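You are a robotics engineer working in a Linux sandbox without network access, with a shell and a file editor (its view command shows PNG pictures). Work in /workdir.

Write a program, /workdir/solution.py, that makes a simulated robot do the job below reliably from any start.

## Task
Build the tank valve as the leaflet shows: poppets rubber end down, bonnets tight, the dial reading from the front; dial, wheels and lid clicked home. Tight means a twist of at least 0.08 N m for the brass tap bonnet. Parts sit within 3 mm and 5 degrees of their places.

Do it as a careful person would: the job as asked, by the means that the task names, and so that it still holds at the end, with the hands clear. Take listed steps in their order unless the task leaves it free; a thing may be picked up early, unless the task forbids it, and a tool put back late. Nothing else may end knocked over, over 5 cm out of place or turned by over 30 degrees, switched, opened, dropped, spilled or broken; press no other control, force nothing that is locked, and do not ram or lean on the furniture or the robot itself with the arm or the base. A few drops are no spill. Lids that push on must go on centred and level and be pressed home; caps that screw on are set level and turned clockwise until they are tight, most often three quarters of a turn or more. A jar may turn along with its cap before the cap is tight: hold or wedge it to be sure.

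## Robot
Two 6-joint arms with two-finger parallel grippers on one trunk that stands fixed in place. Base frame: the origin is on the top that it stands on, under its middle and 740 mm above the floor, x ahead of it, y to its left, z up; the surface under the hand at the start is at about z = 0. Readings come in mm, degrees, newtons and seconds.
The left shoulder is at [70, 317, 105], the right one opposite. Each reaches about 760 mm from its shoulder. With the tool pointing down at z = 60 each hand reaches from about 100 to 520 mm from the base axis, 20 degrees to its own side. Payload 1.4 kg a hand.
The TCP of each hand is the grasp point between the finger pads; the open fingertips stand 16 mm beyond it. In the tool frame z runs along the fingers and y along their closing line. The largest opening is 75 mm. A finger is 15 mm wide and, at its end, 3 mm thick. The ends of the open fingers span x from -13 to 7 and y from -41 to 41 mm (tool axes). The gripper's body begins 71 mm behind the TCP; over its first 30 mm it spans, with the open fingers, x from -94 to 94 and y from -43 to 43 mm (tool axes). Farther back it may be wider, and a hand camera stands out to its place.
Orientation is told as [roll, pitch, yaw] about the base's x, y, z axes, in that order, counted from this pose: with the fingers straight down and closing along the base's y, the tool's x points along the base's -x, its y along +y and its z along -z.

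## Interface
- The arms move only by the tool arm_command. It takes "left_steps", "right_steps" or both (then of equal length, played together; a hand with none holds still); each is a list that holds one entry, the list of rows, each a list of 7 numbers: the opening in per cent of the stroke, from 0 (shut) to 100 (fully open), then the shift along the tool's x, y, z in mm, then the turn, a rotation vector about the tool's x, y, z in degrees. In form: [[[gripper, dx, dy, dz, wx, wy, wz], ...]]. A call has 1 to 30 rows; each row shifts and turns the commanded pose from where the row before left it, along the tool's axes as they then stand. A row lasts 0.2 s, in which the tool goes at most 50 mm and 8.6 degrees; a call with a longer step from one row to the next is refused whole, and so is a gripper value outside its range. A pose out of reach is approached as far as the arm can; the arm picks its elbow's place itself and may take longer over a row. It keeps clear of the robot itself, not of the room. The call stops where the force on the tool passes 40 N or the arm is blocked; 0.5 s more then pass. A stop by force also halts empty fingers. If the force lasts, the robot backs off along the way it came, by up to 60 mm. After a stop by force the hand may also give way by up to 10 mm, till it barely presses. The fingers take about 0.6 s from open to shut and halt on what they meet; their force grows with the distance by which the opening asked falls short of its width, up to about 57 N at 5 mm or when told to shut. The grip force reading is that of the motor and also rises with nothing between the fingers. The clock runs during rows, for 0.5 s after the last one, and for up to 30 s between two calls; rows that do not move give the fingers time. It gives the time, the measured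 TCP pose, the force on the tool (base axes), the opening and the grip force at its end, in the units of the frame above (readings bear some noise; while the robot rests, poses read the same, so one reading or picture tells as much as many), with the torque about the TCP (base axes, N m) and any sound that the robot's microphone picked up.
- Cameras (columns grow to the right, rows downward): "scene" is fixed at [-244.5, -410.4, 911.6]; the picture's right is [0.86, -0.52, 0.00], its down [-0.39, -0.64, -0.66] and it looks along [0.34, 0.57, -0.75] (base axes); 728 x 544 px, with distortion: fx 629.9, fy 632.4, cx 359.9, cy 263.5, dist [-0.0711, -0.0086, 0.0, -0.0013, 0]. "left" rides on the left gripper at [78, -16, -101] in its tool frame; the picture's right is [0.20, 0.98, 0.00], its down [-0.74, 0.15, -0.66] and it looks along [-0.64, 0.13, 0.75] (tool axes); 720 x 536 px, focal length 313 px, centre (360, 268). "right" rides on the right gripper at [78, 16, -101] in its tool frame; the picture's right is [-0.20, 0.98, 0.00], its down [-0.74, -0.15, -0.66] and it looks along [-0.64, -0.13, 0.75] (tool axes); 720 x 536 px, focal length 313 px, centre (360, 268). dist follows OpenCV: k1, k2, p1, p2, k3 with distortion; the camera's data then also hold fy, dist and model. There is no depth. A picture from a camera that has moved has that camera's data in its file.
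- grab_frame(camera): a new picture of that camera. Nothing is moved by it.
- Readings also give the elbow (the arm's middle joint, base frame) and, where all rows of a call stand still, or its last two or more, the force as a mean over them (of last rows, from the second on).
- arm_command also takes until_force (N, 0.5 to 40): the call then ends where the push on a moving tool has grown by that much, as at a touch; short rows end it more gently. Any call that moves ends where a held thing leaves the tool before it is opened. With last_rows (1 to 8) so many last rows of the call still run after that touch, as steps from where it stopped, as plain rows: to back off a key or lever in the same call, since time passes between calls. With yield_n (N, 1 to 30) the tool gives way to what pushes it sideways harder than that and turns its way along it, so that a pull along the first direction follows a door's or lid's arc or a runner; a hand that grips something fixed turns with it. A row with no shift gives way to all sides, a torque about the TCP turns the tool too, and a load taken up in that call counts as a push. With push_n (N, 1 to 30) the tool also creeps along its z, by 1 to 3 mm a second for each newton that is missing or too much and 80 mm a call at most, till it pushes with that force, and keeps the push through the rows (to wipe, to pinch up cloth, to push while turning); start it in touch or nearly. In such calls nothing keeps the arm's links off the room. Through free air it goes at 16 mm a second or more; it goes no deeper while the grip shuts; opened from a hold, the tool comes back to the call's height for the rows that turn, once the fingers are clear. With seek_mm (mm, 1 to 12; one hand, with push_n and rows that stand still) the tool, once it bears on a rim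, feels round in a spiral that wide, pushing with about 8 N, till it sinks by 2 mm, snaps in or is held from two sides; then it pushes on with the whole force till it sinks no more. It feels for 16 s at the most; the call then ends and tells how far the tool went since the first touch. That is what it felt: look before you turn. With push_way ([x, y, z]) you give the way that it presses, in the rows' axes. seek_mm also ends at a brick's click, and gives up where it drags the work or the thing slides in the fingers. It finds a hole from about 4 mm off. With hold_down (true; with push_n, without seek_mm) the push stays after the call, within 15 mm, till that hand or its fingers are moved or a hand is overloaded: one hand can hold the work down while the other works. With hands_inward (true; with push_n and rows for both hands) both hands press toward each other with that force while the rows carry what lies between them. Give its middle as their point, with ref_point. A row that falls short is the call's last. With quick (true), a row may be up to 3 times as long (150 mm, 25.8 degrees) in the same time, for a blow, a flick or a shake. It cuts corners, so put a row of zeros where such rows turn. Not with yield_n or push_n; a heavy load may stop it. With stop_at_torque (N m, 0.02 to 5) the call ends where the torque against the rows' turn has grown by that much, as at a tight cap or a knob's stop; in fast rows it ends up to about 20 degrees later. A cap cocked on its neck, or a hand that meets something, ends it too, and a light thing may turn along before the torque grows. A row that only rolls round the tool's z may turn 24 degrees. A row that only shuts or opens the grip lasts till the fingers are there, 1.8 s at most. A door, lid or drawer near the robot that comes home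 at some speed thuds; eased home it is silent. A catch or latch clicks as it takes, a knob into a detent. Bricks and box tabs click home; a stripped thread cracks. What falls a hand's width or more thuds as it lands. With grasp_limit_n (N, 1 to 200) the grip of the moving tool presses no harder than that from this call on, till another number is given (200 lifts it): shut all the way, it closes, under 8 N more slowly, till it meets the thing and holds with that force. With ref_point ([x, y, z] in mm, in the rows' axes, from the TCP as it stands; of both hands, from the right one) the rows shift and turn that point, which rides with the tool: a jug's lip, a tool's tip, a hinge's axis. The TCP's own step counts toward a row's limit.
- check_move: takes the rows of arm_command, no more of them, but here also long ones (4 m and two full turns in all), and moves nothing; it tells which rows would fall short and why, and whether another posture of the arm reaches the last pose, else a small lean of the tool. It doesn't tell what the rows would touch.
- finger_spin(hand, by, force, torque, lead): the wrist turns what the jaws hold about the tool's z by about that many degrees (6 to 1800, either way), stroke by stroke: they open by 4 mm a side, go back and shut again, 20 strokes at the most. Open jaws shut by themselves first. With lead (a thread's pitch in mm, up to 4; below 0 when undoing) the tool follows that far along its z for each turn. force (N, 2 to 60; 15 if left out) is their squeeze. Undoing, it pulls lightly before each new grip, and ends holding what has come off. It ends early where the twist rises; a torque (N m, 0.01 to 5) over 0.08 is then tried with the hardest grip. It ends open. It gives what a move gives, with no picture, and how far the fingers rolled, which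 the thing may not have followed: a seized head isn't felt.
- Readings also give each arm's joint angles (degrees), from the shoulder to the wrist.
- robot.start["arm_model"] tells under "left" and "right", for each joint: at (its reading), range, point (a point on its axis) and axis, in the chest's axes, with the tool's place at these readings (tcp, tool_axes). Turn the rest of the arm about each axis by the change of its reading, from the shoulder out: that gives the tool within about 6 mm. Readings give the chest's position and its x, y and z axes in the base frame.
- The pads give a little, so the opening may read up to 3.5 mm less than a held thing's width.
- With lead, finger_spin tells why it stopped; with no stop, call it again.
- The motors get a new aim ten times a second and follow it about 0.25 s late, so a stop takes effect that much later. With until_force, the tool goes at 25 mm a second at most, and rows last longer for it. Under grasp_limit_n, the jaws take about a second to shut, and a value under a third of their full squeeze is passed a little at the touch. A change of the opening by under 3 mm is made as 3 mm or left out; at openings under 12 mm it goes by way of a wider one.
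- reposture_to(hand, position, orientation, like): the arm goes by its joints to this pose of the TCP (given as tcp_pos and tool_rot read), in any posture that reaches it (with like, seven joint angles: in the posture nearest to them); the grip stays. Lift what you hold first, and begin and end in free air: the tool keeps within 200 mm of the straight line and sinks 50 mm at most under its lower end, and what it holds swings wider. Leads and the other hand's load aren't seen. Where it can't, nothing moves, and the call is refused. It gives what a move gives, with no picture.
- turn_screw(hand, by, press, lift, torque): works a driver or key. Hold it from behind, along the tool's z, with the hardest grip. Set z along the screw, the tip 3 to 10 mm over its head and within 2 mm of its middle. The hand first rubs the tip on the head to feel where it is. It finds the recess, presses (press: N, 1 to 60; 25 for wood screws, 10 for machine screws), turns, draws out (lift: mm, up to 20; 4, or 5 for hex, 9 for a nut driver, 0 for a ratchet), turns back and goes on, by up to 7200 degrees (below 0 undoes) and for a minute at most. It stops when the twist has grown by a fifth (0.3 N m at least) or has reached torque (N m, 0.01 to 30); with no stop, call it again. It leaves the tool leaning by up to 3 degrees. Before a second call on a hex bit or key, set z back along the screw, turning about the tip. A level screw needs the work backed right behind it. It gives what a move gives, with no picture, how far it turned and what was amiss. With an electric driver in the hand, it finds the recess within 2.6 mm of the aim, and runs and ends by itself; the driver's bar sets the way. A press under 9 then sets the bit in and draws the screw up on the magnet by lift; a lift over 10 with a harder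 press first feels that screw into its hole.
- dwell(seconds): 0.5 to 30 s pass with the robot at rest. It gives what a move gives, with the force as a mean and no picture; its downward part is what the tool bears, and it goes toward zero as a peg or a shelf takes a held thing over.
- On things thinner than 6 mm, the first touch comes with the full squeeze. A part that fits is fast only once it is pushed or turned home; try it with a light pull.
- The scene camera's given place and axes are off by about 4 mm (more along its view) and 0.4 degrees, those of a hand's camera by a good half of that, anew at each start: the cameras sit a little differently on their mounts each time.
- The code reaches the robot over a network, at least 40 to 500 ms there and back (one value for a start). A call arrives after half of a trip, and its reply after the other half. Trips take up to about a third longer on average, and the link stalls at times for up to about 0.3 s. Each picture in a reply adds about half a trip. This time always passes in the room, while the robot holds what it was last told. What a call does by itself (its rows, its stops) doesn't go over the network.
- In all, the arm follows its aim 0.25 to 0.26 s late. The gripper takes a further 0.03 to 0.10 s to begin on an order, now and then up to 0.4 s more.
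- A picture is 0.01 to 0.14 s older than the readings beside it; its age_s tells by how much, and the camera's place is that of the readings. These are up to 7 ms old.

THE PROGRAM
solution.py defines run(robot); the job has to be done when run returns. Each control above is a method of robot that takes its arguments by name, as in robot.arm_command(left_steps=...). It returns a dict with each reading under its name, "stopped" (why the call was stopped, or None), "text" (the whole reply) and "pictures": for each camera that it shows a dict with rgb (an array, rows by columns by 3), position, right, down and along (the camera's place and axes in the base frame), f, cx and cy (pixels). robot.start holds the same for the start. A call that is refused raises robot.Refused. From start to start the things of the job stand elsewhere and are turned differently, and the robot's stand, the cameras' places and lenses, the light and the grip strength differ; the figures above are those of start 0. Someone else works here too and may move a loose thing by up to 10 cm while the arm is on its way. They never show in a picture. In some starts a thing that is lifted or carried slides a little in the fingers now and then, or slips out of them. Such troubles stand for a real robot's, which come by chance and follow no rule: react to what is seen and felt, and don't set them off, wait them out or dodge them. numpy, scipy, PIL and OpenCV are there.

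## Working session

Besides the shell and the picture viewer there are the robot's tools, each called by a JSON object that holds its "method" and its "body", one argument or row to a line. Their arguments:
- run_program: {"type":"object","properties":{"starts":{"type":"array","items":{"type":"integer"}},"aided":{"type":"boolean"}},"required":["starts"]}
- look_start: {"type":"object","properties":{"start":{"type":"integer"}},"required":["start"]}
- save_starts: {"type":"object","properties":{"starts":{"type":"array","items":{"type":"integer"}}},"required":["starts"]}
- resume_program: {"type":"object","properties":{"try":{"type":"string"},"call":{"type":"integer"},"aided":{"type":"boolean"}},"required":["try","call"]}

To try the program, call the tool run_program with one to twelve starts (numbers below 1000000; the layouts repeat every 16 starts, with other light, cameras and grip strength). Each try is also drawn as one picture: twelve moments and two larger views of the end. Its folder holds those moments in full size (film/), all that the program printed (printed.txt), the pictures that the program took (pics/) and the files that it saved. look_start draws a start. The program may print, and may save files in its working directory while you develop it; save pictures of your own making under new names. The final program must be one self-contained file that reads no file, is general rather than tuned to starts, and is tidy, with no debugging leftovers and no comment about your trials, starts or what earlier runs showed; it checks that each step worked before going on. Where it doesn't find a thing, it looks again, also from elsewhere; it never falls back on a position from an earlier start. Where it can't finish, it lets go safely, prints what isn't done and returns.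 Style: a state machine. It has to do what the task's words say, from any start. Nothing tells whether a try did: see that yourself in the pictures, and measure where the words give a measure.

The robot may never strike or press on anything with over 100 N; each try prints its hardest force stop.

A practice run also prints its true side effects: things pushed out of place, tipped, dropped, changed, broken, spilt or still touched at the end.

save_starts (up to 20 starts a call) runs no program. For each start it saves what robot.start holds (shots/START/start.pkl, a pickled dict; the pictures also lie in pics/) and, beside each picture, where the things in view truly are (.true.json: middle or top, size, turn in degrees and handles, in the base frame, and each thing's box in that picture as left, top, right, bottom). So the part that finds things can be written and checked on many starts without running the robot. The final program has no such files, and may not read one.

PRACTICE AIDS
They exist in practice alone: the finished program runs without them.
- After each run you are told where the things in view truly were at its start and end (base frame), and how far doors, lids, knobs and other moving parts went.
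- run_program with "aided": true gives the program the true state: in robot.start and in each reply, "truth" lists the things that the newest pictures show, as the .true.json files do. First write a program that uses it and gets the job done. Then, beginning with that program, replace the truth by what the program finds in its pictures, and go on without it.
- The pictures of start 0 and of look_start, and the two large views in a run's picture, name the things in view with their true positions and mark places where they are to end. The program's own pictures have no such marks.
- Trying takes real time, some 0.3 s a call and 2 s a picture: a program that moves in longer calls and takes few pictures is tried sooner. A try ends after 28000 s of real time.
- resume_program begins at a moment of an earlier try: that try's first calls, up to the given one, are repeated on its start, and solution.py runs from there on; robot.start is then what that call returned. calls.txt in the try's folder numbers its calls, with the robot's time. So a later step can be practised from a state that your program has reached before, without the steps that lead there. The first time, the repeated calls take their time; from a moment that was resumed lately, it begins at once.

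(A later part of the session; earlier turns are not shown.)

```bash
cd /workdir && ls && wc -l src/*.py && cat dev/build.sh && cat src/a_geometry.py src/b_shapes.py
```

```text
__pycache__
bak
dev
pics
runs
shots
solution.py
src
start0
v
   127 src/a_geometry.py
   148 src/b_shapes.py
   232 src/c_parts.py
   184 src/d_vision.py
   136 src/e_robot.py
   232 src/f_arm.py
   224 src/g_bench.py
   152 src/h_find.py
   281 src/h_spot.py
   159 src/i_plan.py
    62 src/j_search.py
   393 src/k_job.py
  2330 total
#!/bin/bash
# build.sh [extra dev files]  -> solution.py
cd /workdir; cat src/*.py "$@" > solution.py; python3 -m py_compile solution.py && wc -l solution.py
import enum
import functools
import itertools
import math
from dataclasses import dataclass, field

import cv2
import numpy as np
from scipy.optimize import least_squares
from scipy.spatial import ConvexHull
from scipy.spatial.transform import Rotation

# --------------------------------------------------------------------------------------
# Frames. Lengths are in mm and angles in degrees; a pose is a 4 x 4 matrix.
# --------------------------------------------------------------------------------------

UP = np.array([0.0, 0.0, 1.0])
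DOWNWARD = np.diag([-1.0, 1.0, -1.0])       # the tool's axes with the fingers straight down
FINGERTIP = 16.0                            # how far the fingers reach beyond the TCP


def turn(vector):
    """The rotation matrix of a rotation vector."""
    return cv2.Rodrigues(np.radians(np.asarray(vector, float)))[0]


def turn_vector(matrix):
    return Rotation.from_matrix(matrix[:3, :3]).as_rotvec(degrees=True)


def rot_x(angle):
    c, s = math.cos(math.radians(angle)), math.sin(math.radians(angle))
    return np.array([[1, 0, 0], [0, c, -s], [0, s, c]])


def rot_y(angle):
    c, s = math.cos(math.radians(angle)), math.sin(math.radians(angle))
    return np.array([[c, 0, s], [0, 1, 0], [-s, 0, c]])


def rot_z(angle):
    c, s = math.cos(math.radians(angle)), math.sin(math.radians(angle))
    return np.array([[c, -s, 0], [s, c, 0], [0, 0, 1]])


def pose(place=(0, 0, 0), rotation=None):
    result = np.eye(4)
    result[:3, 3] = place
    if rotation is not None:
        result[:3, :3] = rotation
    return result


def flat(x, y, z=0.0, yaw=0.0):
    """An upright pose."""
    return pose((x, y, z), rot_z(yaw))


def inverse(frame):
    return pose(-frame[:3, :3].T @ frame[:3, 3], frame[:3, :3].T)


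def carry(frame, points):
    return np.asarray(points, float) @ frame[:3, :3].T + frame[:3, 3]


def from_step(step):
    """The pose of a shift and a rotation vector (six numbers)."""
    return pose(step[:3], turn(step[3:]))


def to_step(frame):
    return np.r_[frame[:3, 3], turn_vector(frame)]


def slack_about(frame, spreads):
    """The covariance of a step, given its six spreads along and about the axes of a frame."""
    rotation = frame[:3, :3]
    lever = np.radians(np.cross(frame[:3, 3], rotation.T).T)
    spread = np.block([[rotation, lever], [np.zeros((3, 3)), rotation]]) * spreads
    return spread @ spread.T


def shifted(frame, shift):
    moved = np.array(frame, float)
    moved[..., :3, 3] += shift
    return moved


def raised(frame, height):
    return shifted(frame, UP * height)


def first_of(*poses):
    return next(each for each in poses if each is not None)


def heading(vector):
    return math.degrees(math.atan2(vector[1], vector[0]))


def yaw_of(frame):
    return heading(frame[:3, 0])


def wrap(angle, period=360.0):
    return (angle + period / 2) % period - period / 2


def norm(vector):
    return float(np.linalg.norm(vector))


def unit(vectors):
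    vectors = np.asarray(vectors, float)
    return vectors / np.maximum(np.linalg.norm(vectors, axis=-1, keepdims=True), 1e-9)


def angle_between(a, b):
    return math.degrees(math.acos(float(np.clip(unit(a) @ unit(b), -1, 1))))


def apart(a, b):
    """The horizontal distance between two poses."""
    return norm(a[:2, 3] - b[:2, 3])


# --------------------------------------------------------------------------------------
# Shapes: convex solids, and the edges of them that a camera sees.
# --------------------------------------------------------------------------------------

def ring(radius, z, x=0.0, y=0.0, corners=32, phase=0.0):
    angles = np.radians(phase) + np.arange(corners) * 2 * np.pi / corners
    return np.c_[x + radius * np.cos(angles), y + radius * np.sin(angles), np.full(corners, z)]


def circle(radius, z, x=0.0, y=0.0):
    return ring(radius, z, x, y, corners=96)


def fluted(radius, z, depth, phase=0.0):
    """The outline of a knob with twelve points."""
    inward = depth * np.abs(np.sin(np.arange(72) * np.pi / 6))
    return ring(1.0, 0.0, corners=72, phase=phase) * (radius - inward)[:, None] + UP * z


def rectangle(x0, x1, y0, y1, z):
    return np.array([(x0, y0, z), (x1, y0, z), (x1, y1, z), (x0, y1, z)], float)


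def square(half, z):
    return rectangle(-half, half, -half, half, z)


def closed(loop):
    return np.vstack([loop, loop[:1]])


class Solid:
    """The convex body between two rings of points; smooth ones are round.

    drawn names the edges that show in pictures. paint is given where it is not the part's main one.
    """

    def __init__(self, low, high, smooth=False, drawn="low high sides", paint=None):
        self.low, self.high, self.smooth, self.drawn, self.paint = low, high, smooth, drawn, paint
        self.corners = np.vstack([low, high])
        self.outward = np.cross(np.roll(low, -1, 0) - np.roll(low, 1, 0), high - low)
        faces = ConvexHull(self.corners).equations
        self.faces = faces[np.unique(faces.round(3) + 0.0, axis=0, return_index=True)[1]]

    def moved(self, frame):
        return Solid(carry(frame, self.low), carry(frame, self.high), self.smooth, self.drawn, self.paint)

    def lines(self):
        """The edges that are the same from every side."""
        found = []
        for name, loop in (("low", self.low), ("high", self.high)):
            if name in self.drawn:
                found.append(closed(loop))
        if "sides" in self.drawn and not self.smooth:
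            found += [np.array(pair) for pair in zip(self.low, self.high)]
        return found

    def contours(self, eye):
        """The two lines along which a round side turns away from the eye."""
        if not self.smooth or "sides" not in self.drawn:
            return []
        facing = np.sum(self.outward * (eye - self.low), axis=1)
        found = []
        for i in np.flatnonzero(facing * np.roll(facing, -1) < 0):
            j = (i + 1) % len(facing)
            share = facing[i] / (facing[i] - facing[j])
            found.append(np.array([loop[i] + share * (loop[j] - loop[i])
                                   for loop in (self.low, self.high)]))
        return found

    def crossing(self, points, eye, grow):
        """At what share of the way from each point to the eye it leaves this solid; 0 if it misses it."""
        sides = self.faces[:, :3] @ eye + self.faces[:, 3] - grow
        faces = (self.faces - (0, 0, 0, grow)) / (np.abs(sides[:, None]) + 1e-9)
        heights = faces[:, :3] @ points.T + faces[:, 3:]
        enter, leave = heights[sides <= 0].max(axis=0, initial=0), -heights[sides > 0].max(axis=0, initial=-1e9)
        return np.where(enter < leave, leave / (1 + np.abs(leave)), 0)

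    def distance(self, points):
        """A lower bound of the points' distances; below zero inside."""
        return (self.faces[:, :3] @ points.T + self.faces[:, 3:]).max(axis=0)


def bar(radius, z0, z1, x=0.0, y=0.0, top=None, **looks):
    corners = 72 if radius > 30 else 40
    return Solid(ring(radius, z0, x, y, corners), ring(top or radius, z1, x, y, corners), True, **looks)


def box(x0, x1, y0, y1, z0, z1, drawn="low high sides", paint=None):
    return Solid(rectangle(x0, x1, y0, y1, z0), rectangle(x0, x1, y0, y1, z1), False, drawn, paint)


def dots_along(lines, gap):
    """Points about a gap apart on the polylines, and the lines' directions there."""
    points, directions = [np.zeros((0, 3))], [np.zeros((0, 3))]
    for line in lines:
        legs = np.diff(line, axis=0)
        ends = np.r_[0, np.cumsum(np.linalg.norm(legs, axis=1))]
        count = max(1, round(ends[-1] / gap))
        at = (np.arange(count) + 0.5) * ends[-1] / count
        leg = np.clip(np.searchsorted(ends, at) - 1, 0, len(legs) - 1)
        directions.append(unit(legs[leg]))
        points.append(line[leg] + directions[-1] * (at - ends[leg])[:, None])
    return np.vstack(points), np.vstack(directions)


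class Shape:
    """Solids, with further lines on their faces (bores, chamfers, rims)."""

    def __init__(self, solids, lines=()):
        self.solids = list(solids)
        self.lines = list(lines) + [line for solid in self.solids for line in solid.lines()]
        self.corners = np.vstack([solid.corners for solid in self.solids])
        self.size = np.ptp(self.corners, axis=0)
        self.middle = self.corners.min(axis=0) + self.size / 2
        self.radius = float(np.linalg.norm(self.corners - self.middle, axis=1).max())

    def hides(self, points, eye, grow=-0.15):
        """Which points have the shape between them and the eye."""
        sights, middle = unit(points - eye), self.middle - eye
        passing = np.linalg.norm(middle - sights * np.maximum(sights @ middle, 0)[:, None], axis=1)
        left = passing < self.radius + 2 * max(grow, 0)
        hidden = np.zeros(len(points), bool)
        for solid in self.solids:
            if solid.paint != "clear" and left.any():
                hidden[left] = solid.crossing(points[left], eye, grow) > 0
                left &= ~hidden
        return hidden

    @functools.lru_cache(maxsize=None)
    def dots(self, gap):
        return dots_along(self.lines, gap)

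    def edges(self, eye, gap):
        """Points on the edges that can be seen from the eye, and the edges' directions."""
        contours = [line for solid in self.solids for line in solid.contours(eye)]
        gap = 1.1 ** round(math.log(gap, 1.1))
        points, directions = map(np.vstack, zip(self.dots(gap), dots_along(contours, gap)))
        seen = ~self.hides(points + 0.3 * unit(eye - points), eye)
        return points[seen], directions[seen]

    def box_distance(self, points):
        return np.linalg.norm(np.maximum(np.abs(points - self.middle) - self.size / 2, 0), axis=1)

    def distance(self, points):
        return np.min([solid.distance(points) for solid in self.solids], axis=0)
```

```bash
cd /workdir && cat src/c_parts.py src/e_robot.py
```

```text
# --------------------------------------------------------------------------------------
# The valve and its parts. A part's frame has its origin under its middle as it stands.
# The valve's x points from its front to its back, its y to the left.
# --------------------------------------------------------------------------------------

TANK_TOP, WELL_TOP, TAP_TOP, HOUSING_HEIGHT = 40.0, 73.0, 77.0, 76.0
WELL = (-22.0, 0.0)
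LEFT_TAP, RIGHT_TAP = (14.0, 27.0), (14.0, -27.0)
WALL_MIDDLE = 66.7      # of the housing, from its centre
POPPET_HOLES, POPPET_HOLE_FLOOR = (-20.0, 20.0), 10.0


@dataclass(eq=False)
class Grip:
    spot: np.ndarray    # the tool's axes at the middle of the pinch, in the part's frame
    bite: float         # how far the fingertips reach beyond the spot
    width: float
    cost: float

    @property
    def tool(self):
        return self.spot @ pose((0, 0, self.bite - FINGERTIP))


def pinches(spot, width, yaws=(0, 90, 180, 270), bites=(4.0,), lean=60, cost=0.0, roll=0):
    """Grips at a spot, turned about the part's z and tilted about their closing line."""
    return [Grip(pose(spot, rot_x(roll) @ rot_z(yaw) @ rot_y(tilt) @ DOWNWARD), bite, width,
                 cost + 3 * rank + min(abs(tilt), 60) ** 2 / 400)
            for yaw in yaws for tilt in np.arange(-lean, lean + 1, 7.5) for rank, bite in enumerate(bites)]


def lying(shape, rotation):
    """The pose of a turned shape that touches the bench, with its middle over the origin."""
    x, y, _ = rotation @ shape.middle
    return pose((-x, -y, -(shape.corners @ rotation[2]).min()), rotation)


ON_SIDE, UPSIDE_DOWN = rot_y(90), rot_y(180)


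@dataclass(eq=False)
class Kind:
    name: str
    paint: str
    shape: Shape
    period: float = 360.0       # its outline repeats after this turn about its z; 0 if it is round
    grips: list = field(default_factory=list)
    tumbles: tuple = ()         # how else than upright it can lie on the bench
    squeeze: float = 30.0
    two_ended: bool = False     # whether it is the same upside down

    def __post_init__(self):
        self.rests = [np.eye(4)] + [lying(self.shape, rotation) for rotation in self.tumbles]
        self.end_over_end = pose(UP * 2 * self.shape.middle[2], UPSIDE_DOWN)
        self.turns = np.array([flat(0, 0, 0, yaw) for yaw in np.arange(0, 360, self.period or 15)])
        if self.two_ended:
            self.turns = np.vstack([self.turns, self.turns @ self.end_over_end])


@dataclass(eq=False)
class Thing:
    kind: Kind
    pose: np.ndarray
    seated: bool = False
    doubt: float = 0.0      # how far it may be from that pose

    @property
    def middle(self):
        return carry(self.pose, self.kind.shape.middle)

    @property
    def upright(self):
        return self.pose[2, 2] > 0.85

    @property
    def turns(self):
        """The changes of its frame that make no difference. An upright dial shows which way it faces."""
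        return self.kind.turns[:1] if self.kind is DIAL and self.upright else self.kind.turns


VALVE = Kind("valve", "red", Shape(
    [bar(100.6, 1.7, 19.6, drawn="low high"), bar(100.5, 19.6, 36.75, top=95.9, drawn="high"),
     bar(88, 30, TANK_TOP, drawn=""), box(-50, 50, -50, 50, TANK_TOP, 44.8, drawn="low high"),
     Solid(square(50, 44.8), square(47.5, 48), drawn="high"),
     bar(44, 48, 61), bar(16.9, 61, WELL_TOP, *WELL)]
    + [bar(12.4, 61, TAP_TOP, *tap) for tap in (LEFT_TAP, RIGHT_TAP)]
    + [box(25, 42, y - 6, y + 6, 63, 75, drawn="") for _, y in (LEFT_TAP, RIGHT_TAP)]
    + [bar(4.1, 48, 51.2, x, y, drawn="high") for x in (-39, 39) for y in (-39, 39)]
    + [box(-16, 16, -126, 126, 0, 10, drawn="")],
    [closed(circle(10.1, WELL_TOP, *WELL))]
    + [closed(circle(8.1, TAP_TOP, *tap)) for tap in (LEFT_TAP, RIGHT_TAP)]))

LEAFLET = Kind("leaflet", "white", Shape(
    [Solid(rectangle(-96, 96, -210, 210, 0), rectangle(38, 40, -210, 210, 265), drawn="")],
    [closed(np.array([(-96, -210, 0), (-96, 210, 0), (38, 210, 265), (38, -210, 265)], float))]
    + [np.array([(-96, y, 0), (96, y, 0)], float) for y in (-210, 210)]))

STAND = Kind("robot's stand", "black", Shape(
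    [bar(60, 0, 110), bar(32, 110, 560), bar(120, 560, 760, 20)]
    + [solid for y in (-300, 300) for solid in (box(26, 100, y - 101, y + 101, 0, 6), bar(45, 6, 125, 65, y))]))

BLOCK = Kind("drilled block", "brown", Shape(
    [box(-39.8, 39.8, -25.85, 25.85, 0.2, 21.85)], [closed(circle(7, 21.85, x)) for x in POPPET_HOLES]), 180)

POPPET = Kind("poppet", "steel", Shape(
    [bar(5.85, 0.5, 2, drawn="low", paint="black"), bar(5.9, 2, 26.75, paint="mirror"),
     bar(5.9, 26.75, 27.65, top=5, drawn="high")]),
    0, pinches((0, 0, 22), 12, bites=(4, 1), lean=150) + pinches((0, 0, 25), 12, bites=(4, 1), lean=150, cost=2)
    + pinches((0, 0, 6), 12, bites=(4, 1), lean=180, cost=8), (ON_SIDE, UPSIDE_DOWN), 20)

BONNET = Kind("bonnet", "brass", Shape(
    [bar(7.8, 0.7, 6.65, drawn="low sides"),
     Solid(ring(12.6, 6.65, corners=6, phase=30), ring(12.6, 18.2, corners=6, phase=30)),
     bar(10.1, 18.2, 21, drawn="high"), bar(4.6, 21, 30.6, drawn="low sides", paint="mirror"),
     bar(4.6, 30.6, 31.7, top=3.8, drawn="high", paint="steel")]),
    60, pinches((0, 0, 13.5), 22, range(30, 360, 60)) + pinches((0, 0, 13), 25, (0, 180), (4, 1), 180, 10),
    (ON_SIDE,))

ROTOR = Kind("rotor", "black", Shape(
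    [bar(9.15, 0.1, 0.95, top=10, drawn="low"), bar(10, 0.95, 19.05), bar(10, 19.05, 19.9, top=9.15, drawn="high"),
     bar(3, 0, 20, drawn="low high", paint="gleam")]),
    0, pinches((0, 0, 15), 20, bites=(4, 1), lean=120), (ON_SIDE,), 20, two_ended=True)

DIAL = Kind("dial", "black", Shape(
    [bar(17.7, 0.1, 13.4, drawn="low sides"), bar(17.7, 13.4, 14.9, top=16.2, drawn="high"),
     bar(16, 14, 14.95, drawn="", paint="white")], [closed(circle(10.2, 0.1))]),
    0, pinches((0, 0, 9), 36, range(0, 360, 15), (4, 1)) + pinches((0, 0, 9), 36, (0, 180), (4, 1), 150)
    + pinches((0, 0, 4), 36, (0, 180), (5, 3), 180, 4), (ON_SIDE, UPSIDE_DOWN))

WHEEL_SHAPE = Shape(
    [bar(15.75, 5.8, 14.3, drawn=""), bar(15.75, 14.3, 15.8, top=14.4, drawn=""), bar(9.2, 0.2, 5.8)],
    [closed(fluted(radius, z, 1.15, 15)) for radius, z in ((17, 5.8), (17, 14.3), (15.6, 15.85))]
    + [closed(circle(5.05, 0.2))])
RED_WHEEL, GREEN_WHEEL = (
    Kind(colour + " wheel", colour, WHEEL_SHAPE, 30, pinches((0, 0, 11), 33, bites=(4, 1), lean=150)
         + pinches((0, 0, 6), 33, (0, 180), (5, 3), 180, 6), (ON_SIDE, UPSIDE_DOWN)) for colour in ("red", "green"))


def housing_shape(outer=68.3, inner=65.3, top=75.3, floor=2.7, hole=50.6, slot=15.65, sill=37.3):
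    solids = []
    for frame in (flat(0, 0), flat(0, 0, 0, 180)):
        solids += [solid.moved(frame) for solid in (
            box(inner, outer, -outer, outer, 0, top, ""), box(-slot, slot, inner, outer, 0, sill, ""),
            box(-outer, -slot, inner, outer, 0, top, ""), box(slot, outer, inner, outer, 0, top, ""),
            box(hole, inner, -inner, inner, 0, floor, ""), box(-inner, inner, hole, inner, 0, floor, ""))]
    lines = [closed(square(*loop)) for loop in ((outer, 0), (inner, floor), (hole, floor), (hole, 0))]
    for half, bottom in ((outer, 0), (inner, floor)):
        rim = [(-half, top), (-slot, top), (-slot, sill), (slot, sill), (slot, top), (half, top)]
        for side in (-half, half):
            lines += [np.array([(x, side, z) for x, z in leg]) for leg in zip(rim, rim[1:])]
            lines += [np.array([(side, -half, top), (side, half, top)])]
            lines += [np.array([(x, side, bottom), (x, side, top)]) for x in (-half, half)]
    return Shape(solids, lines)


HOUSING = Kind("housing", "yellow", housing_shape(), 180, [
    grip for side in (-WALL_MIDDLE, WALL_MIDDLE) for grip in
    pinches((side, 0, 60), 3, (90, 270), (8,))
    + pinches((-38, side, 60), 3, (0, 180), (8,), cost=4) + pinches((38, side, 60), 3, (0, 180), (8,), cost=4)],
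    squeeze=57)


def stub_shape(faces=(-16.25, -13, -9.5, -6.2), half=19.9, web=15, top=37.7, end=15.25):
    """A plate with a groove round it, and a tube that points along x."""
    axis = pose((0, 0, 20), rot_y(90))
    solids = [box(*faces[:2], -half, half, 0, top, ""), box(*faces[1:3], -web, web, 4, top, ""),
              box(*faces[2:], -half, half, 0, top, ""), bar(12.8, faces[3], end, drawn="high sides").moved(axis),
              box(faces[3], 5.8, -3, 3, 0, 7.6)]
    side = [(faces[0], half), (faces[1], half), (faces[1], web), (faces[2], web), (faces[2], half), (faces[3], half)]
    rim = closed(np.array([(x, y, top) for x, y in side] + [(x, -y, top) for x, y in side[::-1]]))
    lines = [rim[i:i + 2] for i in range(len(rim) - 1)]
    lines += [np.array([(x, y, 0), (x, y, top)]) for x in faces for y in (-half, half)]
    lines += [np.array([(x, -half, 0), (x, half, 0)]) for x in faces[::3]]
    return Shape(solids, lines + [carry(axis, closed(circle(9.7, x))) for x in (faces[0], end)])


STUB = Kind("hose stub", "black", stub_shape(), 360,
            pinches((-11.2, 0, 31.5), 40, (0, 180), lean=120) + pinches((-11.2, 0, 19), 40, (0, 180), (5, 2), 180, 6)
            + pinches((-0.5, 0, 30), 31.5, (90, 270), (5,), cost=3) + pinches((4, 0, 20), 26, (0, 180), (5,), 180, 5)
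            + pinches((-0.5, 0, 22), 31.5, (90, 270), (4,), 180, 6)
            + pinches((-11.2, 0, 19), 38, (0, 180), (0, -8), 180, 8, roll=90),
            (ON_SIDE @ rot_z(180), ON_SIDE @ rot_z(71.7), ON_SIDE @ rot_z(-71.7), rot_y(167.3), ON_SIDE))

LID = Kind("lid", "yellow", Shape(
    [box(-68.2, 68.2, -68.2, 68.2, 6, 10.4, "high", "clear"), box(-64, 64, -64, 64, 0, 6, "", "clear"),
     bar(18.1, 9, 26.9, drawn="")]
    + [box(63.3, 68, -68, 68, 9, 10.3, "", "steel").moved(flat(0, 0, 0, yaw)) for yaw in range(0, 360, 90)],
    [closed(line) for line in (square(63.05, 10.4), fluted(19, 9.3, 0.75, 15), fluted(19, 24.85, 0.75, 15),
                               fluted(17, 27, 0.75, 15))]),
    90, pinches((0, 0, 20), 37, range(0, 360, 30), (5, 2)), squeeze=57)

LOOSE_THINGS = {HOUSING: 1, LID: 1, BLOCK: 1, DIAL: 1, RED_WHEEL: 1, GREEN_WHEEL: 1,
                BONNET: 2, STUB: 2, ROTOR: 1, POPPET: 2}


@dataclass(eq=False)
class Step:
    """One part's way into its place. Heights are those of the part's origin over the bench."""
    title: str
    kind: Kind
    place: tuple        # in the valve's frame
    clear: float        # from this height it goes straight down
    mouth: float        # here it meets what it goes into
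    release: float      # down to here the fingers lead it
    home: float
    base: Kind = VALVE  # what it is lined up with
    yaw: float = 0.0
    press: float = 0.0  # the force that clicks it home

    def seat(self, base, height, like=None):
        """A pose straight over the place, given the pose of the base; as far as may be, turned like another."""
        seat = base @ flat(*self.place, height - TANK_TOP * (self.base is HOUSING), self.yaw)
        if like is None or self.kind is DIAL:
            return seat
        yaw = yaw_of(inverse(seat) @ like)
        return seat @ flat(0, 0, 0, yaw - wrap(yaw, self.kind.period) if self.kind.period >= 90 else yaw)


HOUSING_TOP = TANK_TOP + HOUSING_HEIGHT
SIDES = (("left", LEFT_TAP, 1), ("right", RIGHT_TAP, -1))
LEAFLET_STEPS = (
    [Step(name + " poppet", POPPET, tap, 100, TAP_TOP, 62, 62) for name, tap, _ in SIDES]
    + [Step(name + " bonnet", BONNET, tap, 110, 90, TAP_TOP, 72) for name, tap, _ in SIDES]
    + [Step("rotor", ROTOR, WELL, 103, WELL_TOP, 65, 61.7),
       Step("dial", DIAL, WELL, 108, 82, 75.5, 74.3, press=30),
       Step("red wheel", RED_WHEEL, LEFT_TAP, 122, 104, 95, 93, press=30),
       Step("green wheel", GREEN_WHEEL, RIGHT_TAP, 122, 104, 95, 93, press=30),
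       Step("housing", HOUSING, (0, 0), 122, 48, TANK_TOP, TANK_TOP)]
    + [Step(name + " hose stub", STUB, (0, sign * (WALL_MIDDLE + 11.25)), 132, HOUSING_TOP, 82, 78,
            HOUSING, 90 * sign) for name, _, sign in SIDES]
    + [Step("lid", LID, (0, 0), 134, HOUSING_TOP, 111, 109.3, HOUSING, press=30)])

# --------------------------------------------------------------------------------------
# The robot's build. side is +1 for the right arm and -1 for the left one. Joint angles are
# rows of six; most functions take many rows at once.
# --------------------------------------------------------------------------------------

JOINT_LOW = np.array([-148.0, -88, 17, -88, 2, -118])
JOINT_HIGH = np.array([173.0, 118, 175, 88, 178, 118])
HOME = np.array([0.0, 25, 73, 82, 90, 0])
UPPER_ARM, FOREARM, FOREARM_RISE, WRIST_LINK = 264.0, 245.0, 60.0, 74.0
SHOULDER = np.array([20.0, 0.0, 105.0])
WRIST_TO_TOOL = pose(rotation=rot_y(90)) @ pose((44.0, 0.0, 166.3))
STROKE = 75.0

# Sections of a finger: z in the tool's frame, x of its back edge, and its thickness.
FINGER = np.array([(16, -7, 3), (-12, -28, 8), (-35, -52, 17), (-55, -75, 25.5), (-71, -92, 26)])
FINGER_FRONT = 6.5
# The edges of the right hand's shut fingers that its camera sees: outer outline, inner back edge.
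FINGER_EDGES = {
    -1: ([(6.28, -2.64, 13.12), (6.31, -6.54, -11.27), (6.37, -22.6, -50.12), (5.44, -23.43, -68.53)],
         [(-6.78, 0.66, 14.82), (-50.16, -2.11, -33.59)]),
    1: ([(5.59, 3.99, 12.46), (6.43, 8.01, -13.4), (6.26, 25.44, -54.92), (6.3, 25.35, -62.9)],
        [(1.79, -0.97, 11.15), (-65.59, 3.54, -44.4)])}


def hinges(axis, angles):
    """Poses that turn about one of the axes."""
    angles = np.radians(angles)
    frames = np.tile(np.eye(4), (len(angles), 1, 1))
    i, j = (axis + 1) % 3, (axis + 2) % 3
    frames[:, i, i] = frames[:, j, j] = np.cos(angles)
    frames[:, j, i] = np.sin(angles)
    frames[:, i, j] = -frames[:, j, i]
    return frames


def foot(side):
    return pose((60.0, -300.0 * side, 0.0))


def links(side, joints):
    """The poses of upper arm, forearm, wrist link, roll motor and tool."""
    q = np.atleast_2d(joints).T
    upper = foot(side) @ hinges(2, side * q[0]) @ pose(SHOULDER) @ hinges(1, q[1])
    fore = upper @ pose((0, 0, UPPER_ARM)) @ hinges(1, q[2] - 90)
    wrist = fore @ pose((FOREARM, 0, FOREARM_RISE)) @ hinges(1, q[3])
    motor = wrist @ pose((WRIST_LINK, 0, 0)) @ hinges(2, side * (90 - q[4]))
    return upper, fore, wrist, motor, motor @ hinges(0, side * q[5]) @ WRIST_TO_TOOL


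def solve_joints(side, tools):
    """The joint angles that give the tool's poses; NaN where the arm is too short."""
    wrist = inverse(foot(side)) @ np.reshape(tools, (-1, 4, 4)) @ inverse(WRIST_TO_TOOL)
    swing = np.degrees(np.arctan2(wrist[:, 1, 3], wrist[:, 0, 3]))
    m = pose(-SHOULDER) @ hinges(2, -swing) @ wrist
    pitch = np.arctan2(-m[:, 2, 0], m[:, 0, 0])
    out, up = m[:, 0, 3] - WRIST_LINK * np.cos(pitch), m[:, 2, 3] + WRIST_LINK * np.sin(pitch)
    span, lower = np.hypot(out, up), math.hypot(FOREARM, FOREARM_RISE)
    with np.errstate(invalid="ignore"):
        lean = np.arctan2(out, up) - np.arccos((UPPER_ARM ** 2 + span ** 2 - lower ** 2)
                                               / (2 * UPPER_ARM * span))
        bend = math.atan2(FOREARM_RISE, FOREARM) + np.arccos(
            (span ** 2 - UPPER_ARM ** 2 - lower ** 2) / (2 * UPPER_ARM * lower))
    sway, roll = np.arcsin(np.clip(m[:, 1, 0], -1, 1)), np.arctan2(-m[:, 1, 2], m[:, 1, 1])
    return np.c_[side * swing, np.degrees(np.c_[lean, bend, pitch + np.pi / 2 - lean - bend,
                                                np.pi / 2 - side * sway, side * roll])]


def sag(joints):
    """By how much the joints give under the arm's weight, beyond what their motors tell."""
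    q = np.radians(np.atleast_2d(joints).T)
    pitch, none = q[1] + q[2] + q[3] - np.pi / 2, np.zeros_like(q[0])
    return np.c_[none, 0.3 * np.sin(q[1]), none, 0.56 * np.cos(pitch),
                 0.53 * np.sin(pitch) * np.cos(q[4]), none]


def joint_room(joints):
    """How far the joints are from their nearest limit."""
    return np.nan_to_num(np.minimum(joints - JOINT_LOW, JOINT_HIGH - joints).min(axis=-1), nan=-90)


def camera_mount(side):
    along, right = unit([-0.6435, -0.1325 * side, 0.754]), np.array([-0.2035 * side, 0.979, 0])
    right = unit(right - along * (along @ right))
    return pose((78, 16 * side, -101), np.c_[right, np.cross(along, right), along])


def finger_edges(side, width):
    lines = [(np.array(line) + (0, sign * width / 2, 0)) * (1, side, 1)
             for sign, pair in FINGER_EDGES.items() for line in pair]
    legs = [line[i:i + 2] for line in lines for i in range(len(line) - 1)]
    return Shape([box(-1, 1, -1, 1, -21, -20, drawn="")], legs)


@functools.lru_cache(maxsize=None)
def gripper_shape(width):
    """What the gripper hides from its camera."""
    solids = [box(-92, 12, -66, 66, -101, -71)]
    for sign in (-1, 1):
        cuts = [rectangle(back, FINGER_FRONT, sign * width / 2, sign * (width / 2 + thickness), z)
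                for z, back, thickness in FINGER]
        solids += [Solid(*pair) for pair in zip(cuts, cuts[1:])]
    return Shape(solids)


@functools.lru_cache(maxsize=None)
def gripper_balls(side, width):
    """Balls (x, y, z, radius) that fill the gripper, in the tool's frame."""
    balls = []
    for z in (14.5, 8, 1, -7, -15, -25, -37, -52, -66):
        back, thickness = (np.interp(-z, -FINGER[:, 0], FINGER[:, k]) for k in (1, 2))
        radius = thickness / 2
        count = math.ceil((FINGER_FRONT - back - thickness) / max(5, 1.3 * radius)) + 1
        balls += [(x, sign * (width / 2 + radius), z, radius) for sign in (-1, 1)
                  for x in np.linspace(back + radius, FINGER_FRONT - radius, count)]
    balls += [(-87, y, -60, 7) for y in np.linspace(-43, 43, 7)]
    balls += [(x, y, -86, 16) for x in (-78, -55, -30, -6) for y in (-30, 0, 30)]
    balls += [(-44, 0, z, 33) for z in (-115, -145, -170)]
    balls += [(x, 0.2 * x * side, -109, 6) for x in (0, 15, 30, 45, 60)]
    cube = [(x, y, z) for x in (-6, 6) for y in (-6, 6) for z in (-18, -6)]
    balls += [(*point, 8) for point in carry(camera_mount(side), cube)]
    return np.array(balls, float)


LINK_BALLS = [np.array(balls, float) for balls in (
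    [(0, 0, z, 45) for z in range(0, 265, 53)],
    [(x, 0, FOREARM_RISE, 38) for x in range(20, 246, 45)],
    [(35, 0, 0, 36), (WRIST_LINK, 0, 68, 42)],
    [(0, 0, 0, 36)])]


def place_balls(frames, balls):
    """The balls carried by each of the frames: an array of frames by balls by four."""
    centres = balls[:, :3] @ frames[:, :3, :3].transpose(0, 2, 1) + frames[:, None, :3, 3]
    return np.concatenate([centres, np.broadcast_to(balls[:, 3:], centres.shape[:2] + (1,))], axis=2)
```

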